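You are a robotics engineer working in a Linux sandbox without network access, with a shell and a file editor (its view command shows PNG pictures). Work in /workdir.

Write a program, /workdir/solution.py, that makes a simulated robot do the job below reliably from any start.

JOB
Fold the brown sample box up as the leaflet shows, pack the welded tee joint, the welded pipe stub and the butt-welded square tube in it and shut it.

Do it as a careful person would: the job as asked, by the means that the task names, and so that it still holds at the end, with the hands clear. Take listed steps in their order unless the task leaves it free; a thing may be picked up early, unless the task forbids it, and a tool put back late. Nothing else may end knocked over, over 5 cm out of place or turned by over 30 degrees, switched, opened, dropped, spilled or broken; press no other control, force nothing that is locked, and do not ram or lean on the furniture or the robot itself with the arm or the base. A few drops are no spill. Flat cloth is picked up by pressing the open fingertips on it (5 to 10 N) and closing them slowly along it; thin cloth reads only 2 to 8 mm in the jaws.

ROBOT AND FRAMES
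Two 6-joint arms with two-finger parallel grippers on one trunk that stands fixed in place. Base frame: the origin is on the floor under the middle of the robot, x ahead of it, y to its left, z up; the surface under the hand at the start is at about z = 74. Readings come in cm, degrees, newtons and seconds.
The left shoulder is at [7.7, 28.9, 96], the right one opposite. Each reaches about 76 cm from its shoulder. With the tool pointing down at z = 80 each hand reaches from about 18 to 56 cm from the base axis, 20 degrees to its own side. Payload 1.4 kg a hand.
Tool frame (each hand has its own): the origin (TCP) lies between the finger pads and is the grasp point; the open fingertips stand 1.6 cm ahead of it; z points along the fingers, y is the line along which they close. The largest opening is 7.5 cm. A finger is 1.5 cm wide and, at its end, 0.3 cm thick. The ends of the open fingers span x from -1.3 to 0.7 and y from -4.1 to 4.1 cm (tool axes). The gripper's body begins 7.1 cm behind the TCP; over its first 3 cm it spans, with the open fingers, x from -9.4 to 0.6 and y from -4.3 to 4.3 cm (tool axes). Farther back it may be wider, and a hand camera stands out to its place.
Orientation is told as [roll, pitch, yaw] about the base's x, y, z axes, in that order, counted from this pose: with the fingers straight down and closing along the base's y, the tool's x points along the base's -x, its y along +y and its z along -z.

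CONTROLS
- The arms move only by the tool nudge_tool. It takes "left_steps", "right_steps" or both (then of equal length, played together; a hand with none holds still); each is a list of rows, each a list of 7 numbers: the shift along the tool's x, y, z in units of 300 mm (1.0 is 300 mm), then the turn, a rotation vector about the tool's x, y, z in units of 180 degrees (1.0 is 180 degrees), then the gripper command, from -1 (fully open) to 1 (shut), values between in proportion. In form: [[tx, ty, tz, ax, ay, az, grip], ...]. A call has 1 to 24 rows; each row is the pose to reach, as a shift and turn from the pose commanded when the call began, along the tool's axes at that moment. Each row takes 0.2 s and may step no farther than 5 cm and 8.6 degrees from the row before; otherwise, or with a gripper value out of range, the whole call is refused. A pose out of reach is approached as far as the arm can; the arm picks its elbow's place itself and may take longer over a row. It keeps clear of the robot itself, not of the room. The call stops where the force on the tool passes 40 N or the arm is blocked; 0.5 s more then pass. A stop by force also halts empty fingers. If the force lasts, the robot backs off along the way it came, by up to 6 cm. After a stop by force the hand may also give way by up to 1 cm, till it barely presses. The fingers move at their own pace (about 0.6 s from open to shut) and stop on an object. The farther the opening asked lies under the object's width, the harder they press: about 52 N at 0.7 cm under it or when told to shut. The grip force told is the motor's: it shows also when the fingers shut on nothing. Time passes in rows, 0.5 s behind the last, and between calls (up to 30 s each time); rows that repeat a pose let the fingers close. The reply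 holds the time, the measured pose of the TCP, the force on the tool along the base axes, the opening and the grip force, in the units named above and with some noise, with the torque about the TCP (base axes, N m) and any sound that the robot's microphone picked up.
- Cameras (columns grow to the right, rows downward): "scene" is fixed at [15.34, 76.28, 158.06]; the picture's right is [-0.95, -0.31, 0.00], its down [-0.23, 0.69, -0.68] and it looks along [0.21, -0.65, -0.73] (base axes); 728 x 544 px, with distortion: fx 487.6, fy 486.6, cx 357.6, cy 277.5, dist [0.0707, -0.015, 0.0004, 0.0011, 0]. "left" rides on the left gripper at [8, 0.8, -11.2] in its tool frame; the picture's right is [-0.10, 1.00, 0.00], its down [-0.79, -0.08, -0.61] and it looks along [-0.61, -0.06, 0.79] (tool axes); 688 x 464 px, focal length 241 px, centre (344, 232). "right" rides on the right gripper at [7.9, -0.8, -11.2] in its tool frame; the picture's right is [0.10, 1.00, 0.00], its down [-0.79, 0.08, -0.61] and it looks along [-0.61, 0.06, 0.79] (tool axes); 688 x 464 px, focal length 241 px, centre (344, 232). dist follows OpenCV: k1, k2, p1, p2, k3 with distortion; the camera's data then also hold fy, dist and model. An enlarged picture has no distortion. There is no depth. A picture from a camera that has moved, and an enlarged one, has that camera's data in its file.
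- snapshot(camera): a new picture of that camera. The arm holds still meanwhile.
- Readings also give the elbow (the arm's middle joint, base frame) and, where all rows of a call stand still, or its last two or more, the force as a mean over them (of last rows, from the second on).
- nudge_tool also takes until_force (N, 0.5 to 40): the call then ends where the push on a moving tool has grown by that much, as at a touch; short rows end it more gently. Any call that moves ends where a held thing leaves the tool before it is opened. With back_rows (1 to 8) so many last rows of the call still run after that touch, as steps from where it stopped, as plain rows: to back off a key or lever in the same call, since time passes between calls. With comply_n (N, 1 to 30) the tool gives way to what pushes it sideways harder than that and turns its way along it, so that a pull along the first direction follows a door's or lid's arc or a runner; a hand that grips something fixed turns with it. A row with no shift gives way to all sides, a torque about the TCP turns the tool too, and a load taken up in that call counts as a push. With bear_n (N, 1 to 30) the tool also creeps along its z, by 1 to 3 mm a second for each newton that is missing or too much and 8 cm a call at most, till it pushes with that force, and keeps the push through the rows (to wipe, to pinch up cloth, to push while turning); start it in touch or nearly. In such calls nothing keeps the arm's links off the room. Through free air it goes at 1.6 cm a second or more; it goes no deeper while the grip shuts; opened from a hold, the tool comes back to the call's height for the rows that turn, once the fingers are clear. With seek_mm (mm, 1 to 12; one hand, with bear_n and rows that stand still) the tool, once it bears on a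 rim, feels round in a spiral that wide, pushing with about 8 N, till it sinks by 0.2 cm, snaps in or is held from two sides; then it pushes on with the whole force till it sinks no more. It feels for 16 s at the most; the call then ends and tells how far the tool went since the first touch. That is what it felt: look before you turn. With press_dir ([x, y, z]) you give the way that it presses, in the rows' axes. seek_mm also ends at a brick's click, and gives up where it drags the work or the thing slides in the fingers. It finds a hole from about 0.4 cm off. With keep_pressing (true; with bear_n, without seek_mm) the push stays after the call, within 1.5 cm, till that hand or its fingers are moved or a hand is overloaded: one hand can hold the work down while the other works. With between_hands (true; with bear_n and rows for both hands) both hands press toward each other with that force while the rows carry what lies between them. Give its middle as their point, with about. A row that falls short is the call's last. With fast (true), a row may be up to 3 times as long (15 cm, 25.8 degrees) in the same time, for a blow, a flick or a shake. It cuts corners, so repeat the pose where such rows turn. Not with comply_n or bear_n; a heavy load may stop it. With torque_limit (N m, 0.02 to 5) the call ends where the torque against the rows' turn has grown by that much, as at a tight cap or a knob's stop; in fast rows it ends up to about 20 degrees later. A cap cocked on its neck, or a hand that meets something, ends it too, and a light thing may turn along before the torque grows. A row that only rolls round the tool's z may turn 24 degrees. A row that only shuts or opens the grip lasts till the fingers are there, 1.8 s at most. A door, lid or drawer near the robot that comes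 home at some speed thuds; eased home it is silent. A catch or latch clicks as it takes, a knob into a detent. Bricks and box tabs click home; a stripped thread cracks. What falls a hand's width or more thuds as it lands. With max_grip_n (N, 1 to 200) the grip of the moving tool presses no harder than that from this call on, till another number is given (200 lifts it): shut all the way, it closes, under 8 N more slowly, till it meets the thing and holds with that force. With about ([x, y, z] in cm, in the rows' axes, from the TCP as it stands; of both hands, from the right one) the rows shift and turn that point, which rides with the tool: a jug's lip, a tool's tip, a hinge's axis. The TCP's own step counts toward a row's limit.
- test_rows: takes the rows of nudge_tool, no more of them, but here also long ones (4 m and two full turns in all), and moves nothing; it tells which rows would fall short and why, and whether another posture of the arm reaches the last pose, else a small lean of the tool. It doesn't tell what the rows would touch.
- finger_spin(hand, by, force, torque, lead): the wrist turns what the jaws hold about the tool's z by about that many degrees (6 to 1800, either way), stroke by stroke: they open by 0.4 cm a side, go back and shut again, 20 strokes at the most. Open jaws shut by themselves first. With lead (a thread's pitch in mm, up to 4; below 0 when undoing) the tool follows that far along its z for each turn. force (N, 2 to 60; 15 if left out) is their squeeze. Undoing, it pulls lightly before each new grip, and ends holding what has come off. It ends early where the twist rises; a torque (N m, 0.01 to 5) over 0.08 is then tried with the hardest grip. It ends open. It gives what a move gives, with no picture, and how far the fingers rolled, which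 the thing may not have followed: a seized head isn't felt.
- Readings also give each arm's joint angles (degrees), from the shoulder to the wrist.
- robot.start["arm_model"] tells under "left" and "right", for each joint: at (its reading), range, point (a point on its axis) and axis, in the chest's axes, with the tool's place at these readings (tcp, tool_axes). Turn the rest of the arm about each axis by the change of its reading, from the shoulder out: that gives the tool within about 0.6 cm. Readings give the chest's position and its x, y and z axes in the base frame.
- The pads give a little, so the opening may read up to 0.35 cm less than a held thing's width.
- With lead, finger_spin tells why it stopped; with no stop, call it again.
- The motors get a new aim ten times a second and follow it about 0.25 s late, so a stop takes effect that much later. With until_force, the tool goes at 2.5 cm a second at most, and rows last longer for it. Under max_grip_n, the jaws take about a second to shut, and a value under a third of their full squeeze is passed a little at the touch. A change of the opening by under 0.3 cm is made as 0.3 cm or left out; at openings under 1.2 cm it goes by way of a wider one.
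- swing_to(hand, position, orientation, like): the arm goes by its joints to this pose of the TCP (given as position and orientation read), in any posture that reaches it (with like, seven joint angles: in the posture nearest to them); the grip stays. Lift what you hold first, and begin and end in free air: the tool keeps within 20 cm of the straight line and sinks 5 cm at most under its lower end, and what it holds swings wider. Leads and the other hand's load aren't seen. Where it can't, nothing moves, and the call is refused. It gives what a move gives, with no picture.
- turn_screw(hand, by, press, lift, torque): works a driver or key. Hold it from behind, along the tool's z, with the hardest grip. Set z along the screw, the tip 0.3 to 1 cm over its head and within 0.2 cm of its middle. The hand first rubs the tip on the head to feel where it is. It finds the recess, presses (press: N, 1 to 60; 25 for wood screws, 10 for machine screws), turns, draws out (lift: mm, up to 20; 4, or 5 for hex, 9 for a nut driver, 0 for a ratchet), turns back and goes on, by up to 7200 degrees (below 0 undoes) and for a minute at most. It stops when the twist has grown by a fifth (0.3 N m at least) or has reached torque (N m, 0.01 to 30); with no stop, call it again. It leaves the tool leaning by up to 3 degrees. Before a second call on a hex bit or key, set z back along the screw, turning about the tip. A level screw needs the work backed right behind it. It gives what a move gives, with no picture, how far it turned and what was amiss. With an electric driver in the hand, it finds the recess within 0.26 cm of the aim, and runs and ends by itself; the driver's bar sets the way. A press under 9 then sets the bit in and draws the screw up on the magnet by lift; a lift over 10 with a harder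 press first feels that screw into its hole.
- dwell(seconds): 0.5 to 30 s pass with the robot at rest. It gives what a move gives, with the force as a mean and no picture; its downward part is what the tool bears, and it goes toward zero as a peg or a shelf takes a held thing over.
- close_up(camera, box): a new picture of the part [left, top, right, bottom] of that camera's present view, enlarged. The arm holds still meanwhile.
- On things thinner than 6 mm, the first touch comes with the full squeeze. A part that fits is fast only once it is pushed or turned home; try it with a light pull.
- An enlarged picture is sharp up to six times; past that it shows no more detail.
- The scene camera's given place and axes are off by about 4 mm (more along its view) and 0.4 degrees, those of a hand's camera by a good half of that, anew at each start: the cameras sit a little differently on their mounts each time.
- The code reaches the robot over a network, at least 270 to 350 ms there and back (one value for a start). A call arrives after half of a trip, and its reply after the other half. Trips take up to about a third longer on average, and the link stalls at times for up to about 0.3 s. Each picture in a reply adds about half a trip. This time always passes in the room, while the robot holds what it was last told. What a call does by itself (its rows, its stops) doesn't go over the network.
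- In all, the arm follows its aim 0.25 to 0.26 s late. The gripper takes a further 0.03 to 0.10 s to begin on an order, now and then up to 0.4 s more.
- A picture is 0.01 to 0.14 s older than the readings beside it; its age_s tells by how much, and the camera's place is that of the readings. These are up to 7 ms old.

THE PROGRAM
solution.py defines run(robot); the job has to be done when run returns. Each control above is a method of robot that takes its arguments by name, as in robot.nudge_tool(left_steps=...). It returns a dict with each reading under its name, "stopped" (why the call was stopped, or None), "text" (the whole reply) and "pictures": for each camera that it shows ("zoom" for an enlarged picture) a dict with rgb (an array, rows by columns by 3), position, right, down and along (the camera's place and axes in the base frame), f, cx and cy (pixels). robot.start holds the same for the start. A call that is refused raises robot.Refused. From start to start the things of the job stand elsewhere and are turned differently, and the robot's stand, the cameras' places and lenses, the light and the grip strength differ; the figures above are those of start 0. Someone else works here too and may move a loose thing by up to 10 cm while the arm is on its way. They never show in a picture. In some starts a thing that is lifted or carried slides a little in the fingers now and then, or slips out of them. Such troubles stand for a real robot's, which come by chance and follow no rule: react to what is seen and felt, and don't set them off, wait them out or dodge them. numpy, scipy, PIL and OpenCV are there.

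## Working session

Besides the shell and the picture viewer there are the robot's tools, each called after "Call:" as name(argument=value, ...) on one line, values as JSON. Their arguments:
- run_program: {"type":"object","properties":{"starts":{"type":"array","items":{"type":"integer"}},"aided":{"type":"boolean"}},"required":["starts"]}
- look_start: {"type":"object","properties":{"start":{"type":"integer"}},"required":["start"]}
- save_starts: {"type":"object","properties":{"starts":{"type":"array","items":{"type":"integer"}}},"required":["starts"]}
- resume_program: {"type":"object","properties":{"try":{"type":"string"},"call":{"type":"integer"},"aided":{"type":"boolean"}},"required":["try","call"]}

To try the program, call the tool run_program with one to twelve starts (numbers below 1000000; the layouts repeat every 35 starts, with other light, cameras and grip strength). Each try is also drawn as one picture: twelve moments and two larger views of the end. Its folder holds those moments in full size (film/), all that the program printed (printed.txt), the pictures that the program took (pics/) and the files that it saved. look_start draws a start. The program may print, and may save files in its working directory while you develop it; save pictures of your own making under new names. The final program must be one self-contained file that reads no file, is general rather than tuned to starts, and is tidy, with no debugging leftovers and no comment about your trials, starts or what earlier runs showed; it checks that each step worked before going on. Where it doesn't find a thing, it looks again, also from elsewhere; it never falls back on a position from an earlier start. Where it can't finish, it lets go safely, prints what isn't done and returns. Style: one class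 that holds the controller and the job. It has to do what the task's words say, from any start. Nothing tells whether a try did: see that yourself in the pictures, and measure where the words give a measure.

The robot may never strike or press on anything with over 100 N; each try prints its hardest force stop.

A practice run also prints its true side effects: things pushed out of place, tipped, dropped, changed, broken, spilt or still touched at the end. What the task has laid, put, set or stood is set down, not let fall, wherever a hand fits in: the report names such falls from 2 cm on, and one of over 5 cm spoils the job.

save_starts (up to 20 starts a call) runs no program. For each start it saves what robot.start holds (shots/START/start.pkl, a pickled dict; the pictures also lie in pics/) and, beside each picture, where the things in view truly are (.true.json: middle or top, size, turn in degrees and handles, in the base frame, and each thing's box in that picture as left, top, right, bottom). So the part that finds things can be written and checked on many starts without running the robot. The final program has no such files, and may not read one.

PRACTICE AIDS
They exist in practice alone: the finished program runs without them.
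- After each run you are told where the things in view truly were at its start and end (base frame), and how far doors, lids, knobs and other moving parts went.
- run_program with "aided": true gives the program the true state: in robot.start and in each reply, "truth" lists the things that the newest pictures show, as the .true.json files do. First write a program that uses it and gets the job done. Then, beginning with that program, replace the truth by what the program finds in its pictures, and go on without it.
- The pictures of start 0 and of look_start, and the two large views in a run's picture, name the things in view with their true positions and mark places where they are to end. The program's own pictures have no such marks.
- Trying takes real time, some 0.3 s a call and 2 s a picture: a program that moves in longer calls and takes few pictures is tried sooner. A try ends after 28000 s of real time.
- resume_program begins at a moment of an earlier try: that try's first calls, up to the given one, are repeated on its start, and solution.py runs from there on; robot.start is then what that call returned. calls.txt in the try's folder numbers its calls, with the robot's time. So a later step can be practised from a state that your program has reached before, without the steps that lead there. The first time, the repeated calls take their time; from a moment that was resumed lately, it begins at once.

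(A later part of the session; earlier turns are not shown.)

```bash
cd /workdir; cat src/e_fold.py src/g_steps.py
```

```text
    # ------------------------------------------------------------------ folding one flap

    def flap(self, name, offset, camera):
        """A flap seen from a place along its crease; the hand's camera is on side `camera`."""
        parent, (u, v), (du, dv), _ = PANELS[name]
        turns, shifts = self.frames()
        R, t = turns[NAMES.index(parent)], shifts[NAMES.index(parent)]
        out, up = R @ vec(du, dv, 0), R[:, 2]
        back = camera * np.cross(out, up)

        def way(angle):
            return out * cos(angle) + up * sin(angle)

        def axes(angle, lean=0):
            return tool_axes(-way(angle) * cos(lean) - back * sin(lean), back)

        def pad(width):
            """End of the outer pad (width > 0) or the inner one (width < 0)."""
            return TIP + Y * np.sign(axes(90)[:, 1] @ out) * width / 2 - .3 * X

        return SimpleNamespace(name=name, hinge=R @ vec(u, v, 0) + t + offset * back, out=out, up=up,
                               length=FLAPS.get(name, [0])[0], back=back, way=way, axes=axes, pad=pad)

    def touch_down(self, hand, point, R, at, push, load_at=None):
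        """Come down gently on a surface and bear on it."""
        self.move({hand: [self.aim(hand, point - .4 * Z, R, at)]}, step=.5, hold=1)
        load_at = at if load_at is None else load_at
        landed = self.point(hand, load_at)
        self.move({hand: [self.aim(hand, landed, R, load_at, -push * Z)]}, step=1, hold=1)

    def straddle(self, hand, flap, angle, inset, push):
        """Bear on the card `inset` behind a crease, with the other finger beyond the flap's edge."""
        outside = flap.length * cos(angle) + .65
        width, R = min(OPEN, outside + inset), flap.axes(86)
        start = flap.hinge + outside * flap.out - CARD / 2 * Z
        above = self.aim(hand, start + (1.5 + flap.length * sin(angle)) * Z, R, flap.pad(width))
        near = self.aim(hand, start + 1.3 * Z, R, flap.pad(width))
        self.move({hand: [(*above, width), above, near]}, step=1.5, hold=1)
        self.settle(hand, near)
        self.touch_down(hand, start, R, flap.pad(width), push, flap.pad(-width * .6))
        return width, self.point(hand, flap.pad(-width))

    def break_crease(self, hand, flap, angle, inset, roll, grip, push=22):
        """Bend a low flap up: one finger bears down behind the crease, the other lifts the edge."""
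        width, pivot = self.straddle(hand, flap, angle, inset, push)
        reach, force = flap.length * cos(angle), -Z * push - 5 * flap.out
        self.move({hand: [(*self.aim(hand, pivot + .2 * w * flap.out, flap.axes(86), flap.pad(-.6 * w), force), w)
                          for w in (width, reach - .1)]}, hold=5, max_grip_n=grip)
        width = self.width(hand)
        self.note('closed', hand)
        pivot = self.point(hand, flap.pad(-width))
        way = [(*self.aim(hand, pivot, flap.axes(90 + a), flap.pad(-width + a / 130),
                          force * np.interp(a, [14, 40], [1, .7])), reach - .5)
               for a in np.linspace(-4, roll, 8)]
        way.append(self.aim(hand, pivot, flap.axes(90 + roll), flap.pad(-width), force / 2))
        self.move({hand: way}, turn=8)
        self.note('rolled', hand)
        pivot, width = self.point(hand, flap.pad(-self.width(hand))), min(OPEN, width + 1)
        self.move({hand: [(*self.aim(hand, pivot, flap.axes(90 + roll / 2), flap.pad(-width), -2 * Z), width),
                          self.aim(hand, pivot + 6 * Z, flap.axes(90), flap.pad(-width))]}, max_grip_n=200)

    def grab(self, hand, flap, angle, push=18):
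        """Shut the jaws on a half-raised flap, which stands it up. Returns how deep it is held."""
        width, pivot = self.straddle(hand, flap, angle, .6, push)
        R, along, across = flap.axes(87), flap.way(87), flap.way(-3)

        def edge(a):
            return flap.hinge + flap.length * flap.way(a) + CARD / 2 * flap.way(a - 90)

        lap = edge(angle)[2] - TABLE
        contact = min(CARD + lap * np.tan(np.radians(87 - angle)), flap.length)
        flex = pivot - (edge(angle) - lap * along + across * (.65 - width))
        way = [(*self.command[hand], width)]
        for w in np.r_[steps(width - .65, contact, .4), steps(contact, .6, .3), 0]:
            a = max(angle, 87 - atan2(max(w - CARD, 0), lap))
            share = np.interp(a, [30, 65], [1, .3])
            pad = edge(a) - lap * along - across * w + share * flex
            way.append((*self.aim(hand, pad, R, flap.pad(-w), -Z * push * share), w))
        self.move({hand: way}, hold=3, max_grip_n=200)
        self.note('grabbed', hand, lap)
        return lap

    def swing(self, hand, flap, lap, angles):
        """Turn a flap that is held `lap` deep about its crease."""
        self.move({hand: [self.aim(hand, flap.hinge + (flap.length - lap) * flap.way(a),
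                                   flap.axes(a), flap.pad(0), -3 * Z) for a in angles]}, turn=5, hold=1)

    def press_over(self, hand, flap, angle, wait, goal=170, roll=30, push=20):
        """Over-fold a raised flap: one finger holds the card down, the other closes over the flap.

        A side must not go as far as a wing, or its ears would be bent back against the walls."""
        width, pivot = self.straddle(hand, flap, angle, 4.4 if 'side' in flap.name else flap.length + .4, push)
        shut = (width - flap.length * cos(angle) - .65) * sin(goal) / sin(goal - roll) + .1
        way = [(-3, width)] + [(a, width - a / roll) for a in steps(0, roll, 4)]
        way += [(roll, w) for w in steps(width - 1, shut, .4)] + [(roll, shut)] * 3
        way = [(*self.aim(hand, pivot, flap.axes(90 + a), flap.pad(-w + a / 130),
                          -push * Z - flap.out * np.interp(w, [shut, 3, 5], [2, 4, 1])), w) for a, w in way]
        self.move({hand: way}, turn=4, max_grip_n=25)
        self.call('dwell', seconds=wait)
        self.note('over', hand)
        self.move({hand: [(*self.aim(hand, pivot + rise * Z, flap.axes(90 + a), flap.pad(-w), -force * Z), w)
                          for a, w, rise, force in ((roll, width - 1.5, 0, push * .6), (0, width - 1, 0, 2),
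                                                    (0, width - 1, flap.length + 2, 0))]},
                  step=1.5, max_grip_n=200)

    def let_go(self, hand, width=3., back=5.):
        self.set_jaws(hand, width, hold=2)
        self.move({hand: [self.shifted(hand, -back * self.tool(hand)[1][:, 2])]})

    # ------------------------------------------------------------------ holding the work down

    def hold_down(self, hand, spot, R, push, width=0):
        """Bear down with the fingertips at `spot` (u, v, height over the base), and stay there."""
        at = TIP + X * (.3 if R[2, 0] < 0 else -.9)
        self.approach(hand, self.aim(hand, self.on('base', *spot[:2], max(7, spot[2] + 2.5)), R, at), width)
        point = self.on('base', *spot)
        self.move({hand: [self.aim(hand, point + 1.5 * Z, R, at)]}, step=1.5, hold=1)
        self.touch_down(hand, point, R, at, push)

    def lift_off(self, hand, up=6):
        self.move({hand: [self.shifted(hand, rise * Z) for rise in (0, up)]}, step=2)

    # ------------------------------------------------------------------ pinching and turning

    def bent(self, angles):
        """The state with some creases at other angles."""
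        state = self.state.copy()
        state[[CREASE[name] for name in angles]] = list(angles.values())
        return state

    @staticmethod
    def grip(name, uv, out, camera, lean=0):
        """A pinch on a panel at uv, from direction `out`, given in the blank's own axes."""
        out = vec(*out, 0)
        back = camera * np.cross(out, Z)
        return NAMES.index(name), vec(*uv, 0), tool_axes(-out * cos(lean) - back * sin(lean), back)

    def edge_grip(self, place, lap, lean=0):
        """The pinch on a flap's edge, `lap` deep."""
        name, offset, camera = place
        _, crease, out, _ = PANELS[name]
        spot = vec(*crease) + (FLAPS[name][0] - lap) * vec(*out) + offset * camera * vec(out[1], -out[0])
        return self.grip(name, spot, out, camera, lean)

    def slope(self, place):
        """How steeply a flap's edge stands over its crease."""
        flap = self.flap(*place)
        rise = self.gripped(self.edge_grip(place, 0))[0] - flap.hinge
        return atan2(rise[2], np.sign(rise @ flap.out) * np.linalg.norm(rise[:2]))

    def holds_card(self, hand):
        return .12 < self.width(hand) < .9

    def gripped(self, grip, state=None):
        """Place of the fingertips and tool axes for a pinch."""
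        panel, spot, axes = grip
        turns, shifts = self.frames(state)
        return turns[panel] @ spot + shifts[panel], turns[panel] @ axes

    def pinch(self, hand, grip, angles, width=4.):
        """Come down over a standing panel and shut the fingers, bringing creases to `angles`."""
        def ends():
            return self.gripped(grip)[0], *self.gripped(grip, self.bent(angles))

        here, there, R = ends()
        self.approach(hand, self.aim(hand, here - 5.5 * R[:, 2], R, PAD), width)
        here, there, R = ends()
        self.move({hand: [self.aim(hand, here - back * R[:, 2], R, PAD) for back in (3.5, 0)]}, step=1.5, hold=1)
        self.move({hand: [(*self.aim(hand, here + (there - here) * t, R, PAD), width * (1 - t))
                          for t in steps(0, 1, .2)]}, hold=3)
        self.note('pinched', hand)
        if not self.holds_card(hand):
            raise Trouble(f'the {NAMES[grip[0]]} was missed')

    def carry(self, hand, grip, states, push=1.5):
        """Take the box through these states by a pinched panel, bearing down on the bench."""
        self.move({hand: [self.aim(hand, *self.gripped(grip, state), PAD, -push * Z)
                          for state in states]}, turn=6, hold=1)

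    # ------------------------------------------------------------------ sides, ears, wings and flap

    def ways_to_lift(self, name, tops):
        """Hands and places for lifting a flap by its edge and turning it to one of `tops`."""
        for hand, offset, camera, top in product(HANDS, FLAPS[name][1], (-1, 1), tops):
            flap = self.flap(name, offset, camera)
            poses = [(flap.hinge + out * flap.out + up * Z, flap.axes(angle)) for out, up, angle in
                     ((2.5, 0, 86), (2.5, 8, 90), (2, 2, 124), (-2, 0, 86), (-2, 8, 90))]
            poses.append((flap.hinge + (flap.length - 1.5) * flap.way(top), flap.axes(top)))
            yield SimpleNamespace(hand=hand, name=name, place=(name, offset, camera), top=top, poses=poses,
                                  cost=abs(offset) / 10 + (max(tops) - top) / 12, tag=(name, offset, camera, top),
                                  key=(hand, name, offset, camera))

    def loosen(self, hand, place, slope, inset, roll):
        """Work at a crease until its flap's edge stands at `slope`."""
        name, flap = place[0], self.flap(*place)
        self.approach(hand, self.aim(hand, flap.hinge + 2 * flap.out + 7 * Z, flap.axes(90)), OPEN)
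        for grip in (12.5, 12.5, 14.5, 16.5):
            if self.slope(place) >= slope:
                return
            self.break_crease(hand, self.flap(*place), self.slope(place), inset, roll, grip)
            self.moved(.6, {name: (self.angle(name) + slope, 2 + slope / 2)})
            self.look(hand)
            self.note('broken')
        if self.slope(place) < .7 * slope:
            raise Trouble(f'the {name} does not lift')

    def fold_flap(self, names, upright, tops, wait):
        """Fold the handiest of these flaps so far over, and for so long, that it springs back to upright."""
        way = self.choose(lambda: (way for name in names for way in self.ways_to_lift(name, tops)))
        hand, name, place, lap = way.hand, way.name, way.place, 1.7
        if self.angle(name) > 48:
            self.pinch(hand, self.edge_grip(place, lap), {name: 87})
        else:
            self.loosen(hand, place, 11.5, 1.2, 34)
            lap = self.grab(hand, self.flap(*place), self.slope(place))
            if not self.holds_card(hand):
                raise Trouble(f'the {name} was missed')
        top = way.top if lap < 3 else min(way.top, 125)
        self.swing(hand, self.flap(*place), lap, steps(87, top, 8))
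        self.call('dwell', seconds=wait if top > 130 or name == 'lid flap' else .5); self.note('top', hand)
        self.swing(hand, self.flap(*place), lap, steps(top, 85, 8))
        self.let_go(hand, 6, 5)
        self.moved(1, {name: (.6 * top - 5, 25)})
        self.look(hand); self.note('swung')
        for _ in range(2 if top < 130 else 0):
            if 48 < self.angle(name) < upright:
                self.press_over(hand, self.flap(*place), self.angle(name), wait)
                self.moved(.7, {name: (upright, 15)})
                self.look(hand); self.note('pressed')

    def fold_ear(self, names, top, wait):
        """Pinch the handiest of these ears from above, and twist it in."""
        def ways():
            for name, hand, camera, stand in product(names, HANDS, (-1, 1), (80, 87)):
                side, crease, _, _ = PANELS[name]
                su, sv = np.sign(crease)
                grip = self.grip(name, (su * 13.6, sv * 12.3), (su, 0), camera)
                poses = [self.gripped(grip, self.bent({side: stand, name: a})) for a in (self.angle(name), 80, 120, top)]
                yield SimpleNamespace(hand=hand, name=name, grip=grip, angles={side: stand}, cost=(87 - stand) / 10,
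                                      poses=poses + [(p + 6 * Z, R) for p, R in poses[:3:2]], tag=(name, camera, stand))

        def twist(start, end, push):
            self.carry(hand, way.grip, [self.bent({**way.angles, name: a}) for a in steps(start, end, 10)], push)

        way = self.choose(ways)
        hand, name = way.hand, way.name
        self.pinch(hand, way.grip, way.angles)
        twist(self.angle(name), top, 5)
        self.call('dwell', seconds=wait); self.note('top', hand)
        twist(top, 95, 3)
        self.let_go(hand, 2.5, 4)
        self.moved(.6, {name: (85, 25), PANELS[name][0]: (self.angle(PANELS[name][0]), 3)})
        self.look(hand); self.note('ear')

    # ------------------------------------------------------------------ the rolled front

    def front_hand(self):
        return 'right' if cos(self.state[BOX[2]]) > 0 else 'left'

    def curl(self):
        return self.angle('wall top') + self.angle('inner wall')

    def front_edge(self, flap, wall, curl):
        """The outer corner of the front's edge, at these angles of the wall and of what is above it."""
        return flap.hinge + 5.31 * flap.way(wall) + 5.8 * flap.way(wall + curl) + CARD / 2 * flap.way(wall + curl - 90)

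    def lift_path(self, place, wall0, curl0):
        """Rows (place, tool axes, point of the tool, opening, push) that lift the front by its edge."""
        flap, path = self.flap('front wall', *place), []
        for wall, curl, lap, tool, width, inward, up in through(
                (wall0, curl0, 1.2, 86, 6, 6, -1), (wall0 + 10, curl0 + 12, 1.2, 68, 6, 6, 1),
                (45, curl0 + 12, 1.5, 68, 5, 4, 0), (88, curl0 + 12, 1.8, 87, 4, 4, 0), size=5):
            tip = self.front_edge(flap, wall, curl) - lap * flap.way(tool)
            tip[2] = max(tip[2], TABLE)
            path.append((tip, flap.axes(tool), flap.pad(width), width, up * Z - inward * flap.out))
        return path

    def roll_path(self, place, rows):
        """Rows (place, tool axes, point of the tool, opening, push) for the finger that rolls the front in."""
        flap = self.flap('front wall', *place)
        return [(flap.hinge - inside * flap.out + height * Z, flap.axes(tool), flap.pad(-width), width,
                 -inward * flap.out - down * Z) for inside, height, tool, width, inward, down in rows]

    def commands(self, hand, path):
        return [(*self.aim(hand, p, R, at, push), width) for p, R, at, width, push in path]

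    @staticmethod
    def poses(path):
        return [(p + R @ (PAD - at), R) for p, R, at, _, _ in path]

    def choose_for_front(self):
        """One hand lifts and rolls the front, while the other holds the base."""
        def ways():
            for place in product((-5, -2.5, 0, 2.5, 5), (-1, 1)):
                lift = self.poses(self.lift_path(place, 0, 4)[::4]) * bool(self.angle('front wall') < 30)
                roll = self.poses(self.roll_path(place, [(-7, 7, 70, 3, 0, 0), *ROLL[::3], (.8, 1, 98, 1, 0, 0)]))
                yield SimpleNamespace(hand=self.front_hand(), place=place, cost=abs(place[0]) / 10, tag=place,
                                      poses=lift + roll + [(p + 6 * Z, R) for p, R in (lift[:1] + roll[::4])],
                                      stages=[lift[-1:] + roll[1:]])

        return self.choose(ways, lambda: self.ways_to_hold(OTHER[self.front_hand()], 2.5, (-20, -30)))

    def fold_front(self):
        """Raise the front wall, roll its top and the inner wall over, and click the tabs home."""
        if self.angle('front wall') < 30 and self.slope(('wall top', 0, 1)) < 2.5:
            way = self.choose(lambda: self.ways_to_lift('wall top', (90,)))
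            self.loosen(way.hand, way.place, 2.5, 1.1, 28)
        way, aid = self.choose_for_front()
        self.hold_down(aid.hand, aid.spot, aid.R, 20); self.note('held', aid.hand); self.mark('held')
        if self.angle('front wall') < 30:
            self.raise_front(way.hand, way.place)
        self.mark('raised')
        self.roll_front(way.hand, way.place)
        self.mark('rolled')
        self.latch_front(way.hand, way.place, aid)

    def raise_front(self, hand, place):
        p, R, at, width, _ = self.lift_path(place, self.angle('front wall'), self.curl())[0]
        self.approach(hand, self.aim(hand, p + 6 * Z, R, at), width)
        path = self.lift_path(place, self.angle('front wall'), self.curl())
        p, R, at, width, _ = path[0]
        start = p + .8 * self.flap('front wall', *place).out
        near = self.aim(hand, start + 1.3 * Z, R, at)
        self.move({hand: [near]}, step=1.5, hold=1)
        self.settle(hand, near)
        self.touch_down(hand, start, R, at, 2)
        commands = self.commands(hand, path)
        self.move({hand: commands[:1]}, step=.7, hold=2)
        self.move({hand: commands[1:]}, hold=3); self.note('lift', hand)
        self.move({hand: [self.aim(hand, p, R, at) for p, R, at, _, _ in path[:-12:-2]]})
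        self.lift_off(hand, 5)
        self.moved(.7, {'front wall': (40, 20), 'wall top': (self.angle('wall top') + 5, 5)})
        self.look(hand); self.note('raised')
        if self.angle('front wall') < 30:
            raise Trouble('the front wall did not come up')

    def creep(self, hand, path):
        """Follow a path row by row, making up for what the soft joints give."""
        lead = np.zeros(3)
        for p, R, at, width, push in path:
            for _ in range(3):
                self.move({hand: [(*self.aim(hand, p + lead, R, at, push), width)]}, step=1, turn=4, hold=1)
                miss = self.point(hand, at) - p
                lead = np.clip(lead - .7 * miss, [-2.5, -2.5, -3.5], [2.5, 2.5, 0])
                self.note('r', hand, lead)
                if np.linalg.norm(np.maximum(miss, [-9, -9, 0])) < .7:
                    break

    def roll_front(self, hand, place):
        flap, wall, curl = self.flap('front wall', *place), self.angle('front wall'), self.curl()
        lap = np.interp(wall + curl, [80, 110], [1.7, 2.2])
        tip = self.front_edge(flap, wall, curl) - lap * flap.way(max(wall + curl, 86)) - flap.hinge
        inside, height = -tip @ flap.out, tip[2]
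        rows = [(inside - 2.2, height, 72, 3, 0, 0), (inside - .4, height, 72, 3, 0, 0)]
        rows += [(-2.5, 8.9, 72, 4, 1, 0)] * bool(curl < 30) + [row for row in ROLL if row[1] < 5.6 + 4.3 * cos(curl + 5)]
        path = self.roll_path(place, rows)
        self.travel(hand, self.commands(hand, path)[0][:2], 3)
        self.tips = True
        self.creep(hand, path[1:])

    def latch_front(self, hand, place, aid):
        """Squeeze the foot of the rolled wall until its tabs find their slots, and press them home."""
        def squeeze(widths, tool, grip, push):
            foot = flap.hinge + (.15 + 4.5 * tan(tool - 90)) * flap.out + 1. * Z
            self.move({hand: [(*self.aim(hand, foot, flap.axes(tool), flap.pad(w), -push * Z), w) for w in widths]},
                      hold=4, max_grip_n=grip)
            self.note(f'{tool} {grip} {widths[-1]}', hand, str(self.clicks))

        flap, self.clicks = self.flap('front wall', *place), 0
        for tool in (98, 98, 101, 95):
            squeeze([3, 2.5, 2, 1.5, 1, 0], tool, 200, 4)
            for grip in (20, 11, 6):
                squeeze([0], tool, grip, 8)
            squeeze([3], 91, 200, 2)
            squeeze([2, 1, 0, 0], 91, 7, 0)
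            if self.width(hand) < 1.3 or self.clicks:
                break
        foot, R = self.point(hand, PAD), flap.axes(90)
        squeeze([3], 90, 200, 0)
        for inside in (.15, .4, -.1):
            top = vec(*foot[:2], flap.hinge[2] + 5.6) - inside * flap.out
            above = self.aim(hand, top + 1.5 * Z, R, PAD)
            self.move({hand: [above, (*above, 0)]}, hold=3)
            self.settle(hand, above)
            self.touch_down(hand, top, R, PAD, 26); self.note('press', hand, str(self.clicks))
            self.lift_off(hand, 2)
            if self.clicks >= 2:
                break
        self.lift_off(aid.hand, 7)
        self.lift_off(hand, 3)
        self.park(aid.hand)
        self.moved(.5, self.pair('side', (88, 2)) | self.pair('front ear', (90, 1)))
        if self.clicks:
            self.moved(0, {'front wall': (90, .5), 'wall top': (89, .04), 'inner wall': (91, .04)})
        else:
            self.moved(0, {'front wall': (65, 15), 'wall top': (45, 15), 'inner wall': (55, 15)})
        self.look(hand); self.note('front'); self.tips = False
```

```bash
cd /workdir; cat src/h_lid.py src/i_pack.py src/j_job.py
```

```text
    # ------------------------------------------------------------------ the back wall and the lid

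    def lid_opening(self):
        return 180 - self.angle('back wall') - self.angle('lid')

    def lift_lid(self):
        """Break the back wall's crease: lift the lid by a wing, while the other hand holds the base."""
        def states(wing, walls):
            return [self.bent({'back wall': wall, 'lid': 0, wing: 88}) for wall in walls]

        def ways():
            for (wing, su), (camera, lean), top in product((('left lid wing', -1), ('right lid wing', 1)),
                                                           ((1, 20), (1, 38), (-1, -20)), (66, 55)):
                grip = self.grip(wing, (su * 12.3, 21), (su, 0), -su * camera, lean)
                poses = [self.gripped(grip, state) for state in states(wing, (0, top / 2, top))]
                poses += [(p - 6 * R[:, 2], R) for p, R in poses[:2]]
                yield SimpleNamespace(hand=OTHER[self.front_hand()], wing=wing, grip=grip, top=top, poses=poses,
                                      stages=[poses], cost=(66 - top) / 10, tag=(wing, camera, lean, top))

        way, aid = self.choose(ways, lambda: self.ways_to_hold(self.front_hand(), 3, (15, 28)))
        hand = way.hand
        self.hold_down(aid.hand, aid.spot, aid.R, 18); self.note('held', aid.hand)
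        self.pinch(hand, way.grip, {way.wing: 88})
        self.carry(hand, way.grip, states(way.wing, steps(self.angle('back wall'), way.top, 5)), 0); self.note('up', hand)
        self.call('dwell', seconds=8)
        self.carry(hand, way.grip, states(way.wing, steps(way.top, 24, 5)), 0)
        self.let_go(hand, 5, 6)
        self.lift_off(aid.hand, 7)
        self.moved(.5, {'back wall': (20, 10), 'lid': (0, 6), way.wing: (88, 6)})
        self.look(hand); self.note('lifted')

    def raise_back(self):
        """Push the lid upright from behind, while the other hand holds the base."""
        wall, lid = self.angle('back wall'), self.angle('lid')
        if wall < 10:
            return self.lift_lid()
        back = [(89, lid, 3, 0, 90, OPEN, 0, 0), (55, lid, 3, .5, 90, OPEN, 0, 0),
                (42, lid, -1, 1.5, 88, OPEN, 0, 0), (42, lid, -6.5, 1.5, 84, OPEN, 0, 0)]
        way, aid = self.choose(lambda: self.ways_astride_lid(self.push_corners(), back),
                               lambda: self.ways_to_hold(self.front_hand(), 1, (15, 28)))
        self.hold_down(aid.hand, aid.spot, aid.R, 16); self.note('held', aid.hand)
        self.push_lid(way.hand, way.place)
        self.call('dwell', seconds=8); self.note('upright', way.hand)
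        self.follow_lid(way.hand, way.place, back)
        self.lift_off(aid.hand, 7)
        self.moved(.5, {'back wall': (44, 12), 'lid': (lid, 8)})
        self.look(way.hand); self.note('raised')

    def ways_astride_lid(self, helped, alone):
        """Places for the hand on the lid's end; the other hand helps on the first part of its way."""
        for place in product((-3, 0, 3), (-1, 1), (0, 22)):
            helped_poses, lone_poses = (self.poses(self.lid_path(place, leg)) for leg in (helped, alone))
            yield SimpleNamespace(hand=OTHER[self.front_hand()], place=place, cost=abs(place[0]) / 6 + place[2] / 20,
                                  poses=helped_poses + lone_poses, stages=[helped_poses[::-3]], width=OPEN, tag=place)

    def lid_path(self, place, corners):
        """Rows (place, tool axes, point of the tool, opening, push) for a hand astride the lid's end.

        A corner of the way holds the angles of wall and lid, the outer fingertip's distance from the lid's
        end and from its face, the tool's angle, the opening, and the push on the lid and towards its hinge.
        """
        crease, path = self.flap('back wall', *place[:2]), []
        for wall, lid, below, away, tool, width, push, draw in through(*corners, size=5):
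            end = crease.hinge + 5.31 * crease.way(wall) + 16.32 * crease.way(wall + lid)
            down, normal = (crease.way(max(wall + lid, tool) + turn) for turn in (180, -90))
            path.append((end + below * down + (CARD / 2 + away) * normal, crease.axes(tool, place[2]),
                         crease.pad(width), width, draw * down - push * normal))
        return path

    def push_corners(self):
        """The way that gets a finger behind the lid's end and stands the lid up."""
        wall, lid = self.angle('back wall'), self.angle('lid')
        tool, push = np.interp(wall + lid, [15, 40], [72, 90]), np.interp(wall + lid, [20, 45], [3.5, 0])
        away = np.interp(wall + lid, [100, 140], [1.5, 6])
        return [(wall, lid, away / .6 - 6.5, away, tool, OPEN, 0, 0), (wall, lid, 2.5, 1.5, tool, OPEN, 0, 0),
                (wall, lid, 2.5, 0, tool, OPEN, push, 0),
                (np.clip(110 - lid, min(wall, 89), 89), max(lid, 0), 2.7, 0, 90, OPEN, 1.5, 0)]

    def pinch_corners(self):
        """The way that pinches the flap; a lid that has been bent before does not need its wall upright."""
        bent = np.clip(self.angle('lid') - PINCH[0][1], 0, 30)
        return [(wall - bent, lid + bent, *rest) for wall, lid, *rest in PINCH]

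    def follow_lid(self, hand, place, corners):
        for a, b in zip(corners, corners[1:]):
            self.move({hand: self.commands(hand, self.lid_path(place, [a, b]))}, step=1.5, max_grip_n=12); self.note('lid', hand)

    def push_lid(self, hand, place):
        """Look from above the lid's end, and push the lid upright. Returns the last corner of that way."""
        self.approach(hand, self.commands(hand, self.lid_path(place, self.push_corners()))[0][:2], OPEN)
        corners = self.push_corners()
        self.follow_lid(hand, place, corners)
        return corners[-1]

    def ways_to_block(self):
        """Open fingers that stand on the bench before the box, so that it cannot slide."""
        base = self.frames()[0][0]
        R = tool_axes(base @ vec(0, tan(33), -1), -base @ Y)
        for u in (-2, 0, 2):
            poses = [(self.on('base', u, v, height), R) for v, height in ((-10.7, 0), (-10.7, 8), (-20, 4))]
            yield SimpleNamespace(hand=self.front_hand(), spot=(u, -10.7, -CARD / 2), R=R, poses=poses,
                                  stages=[poses[:1]], cost=abs(u) / 4, width=OPEN, tag=u)

    def tuck_flap(self):
        """Pinch the flap towards the lid and lower both, so that it enters the box. Returns hand and place."""
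        def ways():
            return self.ways_astride_lid(self.push_corners() + self.pinch_corners()[:2], LOWER + PRESS)

        way, aid = self.choose(ways, self.ways_to_block) if self.lid_opening() > 60 else (self.choose(ways), None)
        hand, place = way.hand, way.place
        if aid:
            self.hold_down(aid.hand, aid.spot, aid.R, 10, OPEN); self.note('held', aid.hand)
        self.tips = True
        corner = self.push_lid(hand, place)
        pinch = self.pinch_corners()
        self.follow_lid(hand, place, [corner, pinch[0]])
        self.moved(.7, {'back wall': (pinch[0][0], 6), 'lid': (pinch[0][1], 8), **self.pair('back ear', (91, 2))})
        self.look(hand); self.note('looked'); self.mark('over')
        self.follow_lid(hand, place, pinch)
        if aid:
            self.move({aid.hand: [self.shifted(aid.hand, .5 * Z), self.aim(aid.hand, *aid.poses[2], PAD)]}, step=2)
            self.park(aid.hand)
        self.follow_lid(hand, place, [pinch[-1], *LOWER])
        tip = self.point(hand, self.flap('back wall', *place[:2]).pad(-self.width(hand)))
        if self.in_box_axes(tip[:2])[1] < -7.9 or tip[2] > TABLE + 7.3:
            self.moved(1, {'back wall': (60, 15), 'lid': (45, 15), 'lid flap': (70, 15)})
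            raise Trouble('the flap does not go in')
        self.follow_lid(hand, place, [LOWER[-1], PRESS[0]])
        return hand, place

    def shut_lid(self):
        """Swing the lid over, tuck its flap in, and hold it down until its creases have set."""
        if self.lid_opening() > 15:
            hand, place = self.tuck_flap()
        else:
            way = self.choose(lambda: self.ways_astride_lid(self.push_corners(), PRESS))
            hand, place = way.hand, way.place
            self.follow_lid(hand, place, [self.push_lid(hand, place), PRESS[0]])
        self.follow_lid(hand, place, PRESS)
        self.call('dwell', seconds=25)
        self.lift_off(hand, 8)
        self.call('dwell', seconds=10)
        self.moved(1, {'back wall': (88, 15), 'lid': (90, 20), 'lid flap': (88, 1), **self.pair('lid wing', (88, 1))})
        self.look(hand); self.note('end')

    # ------------------------------------------------------------------ the samples

    def in_box_axes(self, centre):
        return rot(Z, -self.state[BOX[2]])[:2, :2] @ (centre - self.state[BOX[:2]])

    def see_samples(self, view, expected=None):
        """Note the samples in a picture. One that is expected under the hand may have tipped over."""
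        def unclaimed(part, others):
            return all(np.linalg.norm(part.centre - other.centre) > 3 for other in others)

        def elsewhere(part):
            return part.kind in self.parts and unclaimed(part, [self.parts[part.kind]])

        patches = [fits for fits in self.find_samples(view) if all(
            np.linalg.norm(self.in_box_axes(fits['pipe stub'].centre) - place) > 3.5 for place in self.packed.values())]
        found = [max(fits.values(), key=lambda part: part.match) for fits in patches]
        found = {part.kind: part for part in sorted(found, key=lambda part: part.match)
                 if part.match > (.85 if elsewhere(part) else .7) and part.kind not in self.packed}
        if expected and expected not in found:
            others = [part for kind, part in (self.parts | found).items() if kind != expected]
            for part in sorted((fits[expected] for fits in patches), key=lambda part: part.match):
                below = np.linalg.norm(part.centre - self.point(view['name'])[:2]) < 12
                if below and part.match > .45 and unclaimed(part, others):
                    found[expected] = part
        self.parts = {kind: part for kind, part in self.parts.items() if unclaimed(part, found.values())}
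        for kind, part in found.items():
            if (abs(self.in_box_axes(part.centre)) > [9.5, 8]).any() or self.angle('front wall') < 80:
                self.parts[kind] = part
            elif kind not in self.parts:
                self.packed[kind] = self.in_box_axes(part.centre)

    def loose_samples(self):
        """Find the samples that are not packed yet: from afar first, then from over the bench."""
        def missing():
            return [kind for kind in SAMPLES if kind not in self.parts and kind not in self.packed]

        if not missing():
            return list(self.parts)
        for hand in HANDS:
            self.park(hand)
        self.see_samples(self.close_up(prism(product((self.bench_edge, 72), (self.bench_end + 5, 8)), 3) + TABLE * Z))
        for heading, joints in product((15, 45, -10, 70), ((12, 100, 48), (25, 85, 40), (0, 115, 57))):
            if missing():
                self.travel('right', self.pose_for('right', (heading, *joints, 90, 0))[:2], OPEN)
                self.see_samples(self.snapshot('right'))
        self.note('stock')
        if missing():
            raise Trouble(f'the {missing()[0]} is not seen')
        return list(self.parts)

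    def ways_to_take(self, kind, leans):
        """The right hand's grips across a sample; the tool may lean along it and across it."""
        part, half = self.parts[kind], OPENINGS[kind] / 2
        turns = range(0, 360, 30) if kind == 'pipe stub' else (0, 180)
        for turn, (along, across) in product(turns, leans):
            heading = rot(Z, part.yaw + turn) @ X
            R = rot(heading, across) @ self.leaning(heading, along)
            p = vec(*part.centre, TABLE + max(1.1, .25 + half * abs(sin(across))))
            fingers = p + np.outer((-1, 1), R[:, 1]) * (half + .3)
            room = min([1.5] + [self.beside(other, fingers).min() for other in self.parts.values() if other is not part])
            yield SimpleNamespace(hand='right', parts=[], lean=(along, across), poses=[(p, R), (p + 7 * Z, R)],
                                  cost=np.hypot(along, 1.5 * across) / 8 + 2 * (1.5 - room), tag=(turn, along, across))

    @staticmethod
    def leaning(heading, along):
        return tool_axes(-Z * cos(along) - heading * sin(along), heading)

    def best_here(self, ways):
        score, _, way, _ = self.best(self.state[BOX][None], [0], lambda: ways)
        return score, way

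    def pick_up(self, kind, leans):
        """Hover over a sample until it is seen under the fingers, and take it. Returns the way taken."""
        for _ in range(4):
            score, way = self.best_here(self.ways_to_take(kind, leans))
            if score + way.cost < -3:
                del self.parts[kind]
                raise Trouble(f'the {kind} is out of reach')
            hand, (p, R) = way.hand, way.poses[0]
            self.park(OTHER[hand])
            self.travel(hand, self.aim(hand, p + 7 * Z, R, PAD), OPEN)
            part = self.parts.pop(kind)
            self.see_samples(self.snapshot(hand), kind)
            if kind not in self.parts:
                raise Trouble(f'the {kind} is not where it was')
            shift = self.parts[kind].centre - part.centre
            turn = wrap(self.parts[kind].yaw - part.yaw, 180) * (kind != 'pipe stub')
            self.note('hover', hand, kind, str(way.tag), shift, turn, self.parts[kind].match)
            if np.linalg.norm(shift) < 1.5 and abs(turn) < 8:
                break
        p, R = p + vec(*shift, 0), rot(Z, turn) @ R
        near = self.aim(hand, p + 2.5 * Z, R, PAD)
        self.move({hand: [(*near, OPENINGS[kind])]}, hold=2)
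        self.settle(hand, near)
        self.move({hand: [self.aim(hand, p, R, PAD)]}, step=1, hold=1)
        self.set_jaws(hand, 0, max_grip_n=200); self.note('taken', hand, self.point(hand, PAD) - p)
        del self.parts[kind]
        self.load = hand, kind
        if self.width(hand) < .24:
            raise Trouble(f'the {kind} was missed')
        return way

    def put_down(self, hand, kind, p, R):
        """Lower a sample until it rests on what is under it, and let go."""
        near = self.aim(hand, p + 1.8 * Z, R, PAD)
        self.move({hand: [near]}, step=1.5, hold=1)
        self.settle(hand, near)
        self.touch_down(hand, p, R, PAD, 4); self.note('put', hand, self.point(hand, PAD) - p)
        self.load = None
        self.let_go(hand, min(OPEN, self.width(hand) + 1.5), 7)
        self.see_samples(self.snapshot(hand), kind)

    def samples_in_the_way(self):
        return [kind for kind in self.loose_samples() if self.parts[kind].centre[1] > -15]

    def move_aside(self, kinds):
        """Lay the nearest of these samples on a free and handy spot to the right of the box."""
        def ways():
            rim = self.rim()[:, :2]
            for x, y, turn in product(np.arange(self.bench_edge + 6, 50, 3), range(-33, -16, 3), range(90, 271, 30)):
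                p = vec(x, y, take.poses[0][0][2])
                R, upright = (self.leaning(rot(Z, turn) @ X, along) for along in (take.lean[0], 0))
                crowded = max(0, 7 - self.clearance(p[None])[0], 9 - np.linalg.norm(rim - p[:2], axis=1).min())
                yield SimpleNamespace(hand=take.hand, turn=turn, poses=[(p, R), (p + 5 * Z, R), (p + 7 * Z, upright)],
                                      cost=2 * crowded + np.linalg.norm(p[:2] - (42, -26)) / 10 + abs(turn - 180) / 90)

        kind = min(kinds, key=lambda kind: self.parts[kind].centre[0])
        take = self.pick_up(kind, list(product((0, 12, 22, 32), (-30, -15, 0, 15, 30))))
        put = self.best_here(ways())[1]
        p, R = put.poses[0]
        self.travel(put.hand, self.aim(put.hand, p + 2.5 * Z, R, PAD), floor=3.5)
        self.put_down(put.hand, kind, p, R)
        self.parts.setdefault(kind, SimpleNamespace(kind=kind, centre=p[:2], yaw=put.turn))

    def pack(self, kinds):
        """Lay one of these samples lengthwise in its lane of the box, or where else there is room.

        Those that no upright hand can take are brought nearer first."""
        def room(spot):
            return min([5.3] + [np.linalg.norm((spot - place) * [1, .7]) for place in self.packed.values()])

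        def ways():
            for camera, along in ((-1, 0), (1, 0), (-1, 12), (-1, 24)):
                score, _ = self.best_here(self.ways_to_take(kind, [(along, 0)]))
                R = self.leaning(camera * self.frames()[0][0] @ Y, along)
                yield SimpleNamespace(hand='right', along=along, R=R, cost=9 - score, tag=(camera, along),
                                      poses=[(self.on('base', *spot, height), R) for height in (1.25, 9)])

        def handy(kind):
            score, way = self.best_here(self.ways_to_take(kind, [(0, 0)]))
            return score + way.cost > 3

        if not any(map(handy, kinds)):
            return self.move_aside(kinds)
        kind = max(filter(handy, kinds), key=lambda kind: self.parts[kind].centre[1])
        spot = max([vec(LANES[kind], 0)] + [vec(u, v) for v in (0, -2.5, 2.5) for u in LANES.values()], key=room)
        put = self.choose(ways)
        hand = put.hand
        self.pick_up(kind, [(put.along, 0)])
        self.approach(hand, self.aim(hand, *put.poses[1], PAD), floor=3.5)
        self.put_down(hand, kind, self.on('base', *spot, 1.25), put.R)
        if kind not in self.parts:
            self.packed.setdefault(kind, spot)

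    # ------------------------------------------------------------------ the job

    def get_bearings(self):
        """Find the flat box, the bench and what stands on it."""
        views = [self.view(name, self.robot.start['pictures'][name]) for name in ('scene', *HANDS)]
        for view in views[1:]:
            self.find_fingertips(view)
        found = self.find_blank(views)
        for hand in HANDS:
            self.park(hand)
        views = [self.snapshot(name) for name in ('scene', *HANDS)]
        if not (found or self.find_blank(views)):
            raise Trouble('the flat box is not seen')
        self.map_bench(views)

    def withdraw(self):
        """Set down what is carried, open both hands and take them clear."""
        (carrier, kind), self.load = self.load or (None, None), None
        if carrier and self.width(carrier) > .2:
            p, R = self.tool(carrier)
            self.move({carrier: [self.aim(carrier, vec(*p[:2], TABLE + .5), R, PAD)]}, step=.7, until_force=15)
        for hand in HANDS:
            if self.point(hand)[2] < TABLE + 24 and not self.parked(hand):
                self.set_jaws(hand, min(OPEN, self.width(hand) + 2), max_grip_n=200)
                self.lift_off(hand, max(3, TABLE + 8 - self.point(hand)[2]))
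        if carrier:
            self.set_jaws(carrier, OPEN)
            self.see_samples(self.snapshot(carrier), kind)
        for hand in HANDS * 2:
            try:
                self.park(hand)
            except Trouble:
                self.move({hand: [(self.command[hand][0] + vec(0, 5 * SIGN[hand], 3), self.command[hand][1])]})

    def achieve(self, task, left_to_do, action, creases=(), needed=True):
        """Work at a task until nothing of it is left; after a mishap, withdraw and look afresh.

        `left_to_do` is told how many degrees short a fold may be: that grows with the attempts.
        """
        self.task, fewest, vain = task, np.inf, 0
        while vain < (ATTEMPTS if needed else 4):
            vain += 1
            try:
                if self.confused:
                    self.withdraw()
                    self.moved(2)
                    self.look(self.front_hand())
                    self.confused = False
                names = left_to_do(3 * max(0, vain - 2))
                if not names:
                    self.mark(task)
                    return
                if len(names) < fewest:
                    fewest, vain = len(names), 1
                action(names)
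            except (Trouble, self.robot.Refused) as trouble:
                print(f'{task}: {trouble}')
                self.moved(0, {name: (self.angle(name), 30) for name in creases})
                self.confused = True
        if needed:
            raise Trouble('no attempt worked')

    def short_of(self, least):
        """The test for creases that have to stand at these angles at least."""
        return lambda slack: [name for name, angle in least.items() if self.angle(name) < angle - slack]

    def fold(self, task, least, action, needed=True):
        self.achieve(task, self.short_of(least), action, least, needed)

    @staticmethod
    def pair(name, value):
        return {f'{side} {name}': value for side in HANDS}

    def steps_of_job(self):
        yield lambda: self.achieve('move the samples aside', lambda _: self.samples_in_the_way(), self.move_aside, needed=False)
        yield lambda: self.fold('fold the sides up', self.pair('side', 77),
                                lambda names: self.fold_flap(names, 77, (120, 143), 30))
        yield lambda: self.fold('fold in the front ears', self.pair('front ear', 79),
                                lambda names: self.fold_ear(names, 152, 12))
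        yield lambda: self.fold('fold in the back ears', self.pair('back ear', 83),
                                lambda names: self.fold_ear(names, 157, 25))
        yield lambda: self.fold('roll the front wall', {'front wall': 86, 'wall top': 80, 'inner wall': 80},
                                lambda _: self.fold_front())
        yield lambda: self.fold('fold up the lid wings', self.pair('lid wing', 78),
                                lambda names: self.fold_flap(names, 83, (120, 146, 154), 20))
        yield lambda: self.fold('fold up the lid flap', {'lid flap': 60},
                                lambda names: self.fold_flap(names, 0, (122, 130), 10))
        yield lambda: self.fold('raise the back wall', {'back wall': 33, 'lid': -20}, lambda _: self.raise_back(), needed=False)
        yield lambda: self.achieve('pack the samples', lambda _: self.loose_samples(), self.pack)
        yield lambda: self.achieve('shut the lid', lambda slack: ['lid'] * bool(self.lid_opening() > 7 + slack / 3),
                                   lambda _: self.shut_lid(), ('back wall', 'lid'))

    def run(self):
        try:
            self.get_bearings()
            for step in self.steps_of_job():
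                step()
        except (Trouble, self.robot.Refused) as trouble:
            print(f'Not done, from this step on: {self.task} ({trouble})')
        try:
            self.withdraw()
        except (Trouble, self.robot.Refused) as trouble:
            print(f'The hands could not be parked: {trouble}')
```

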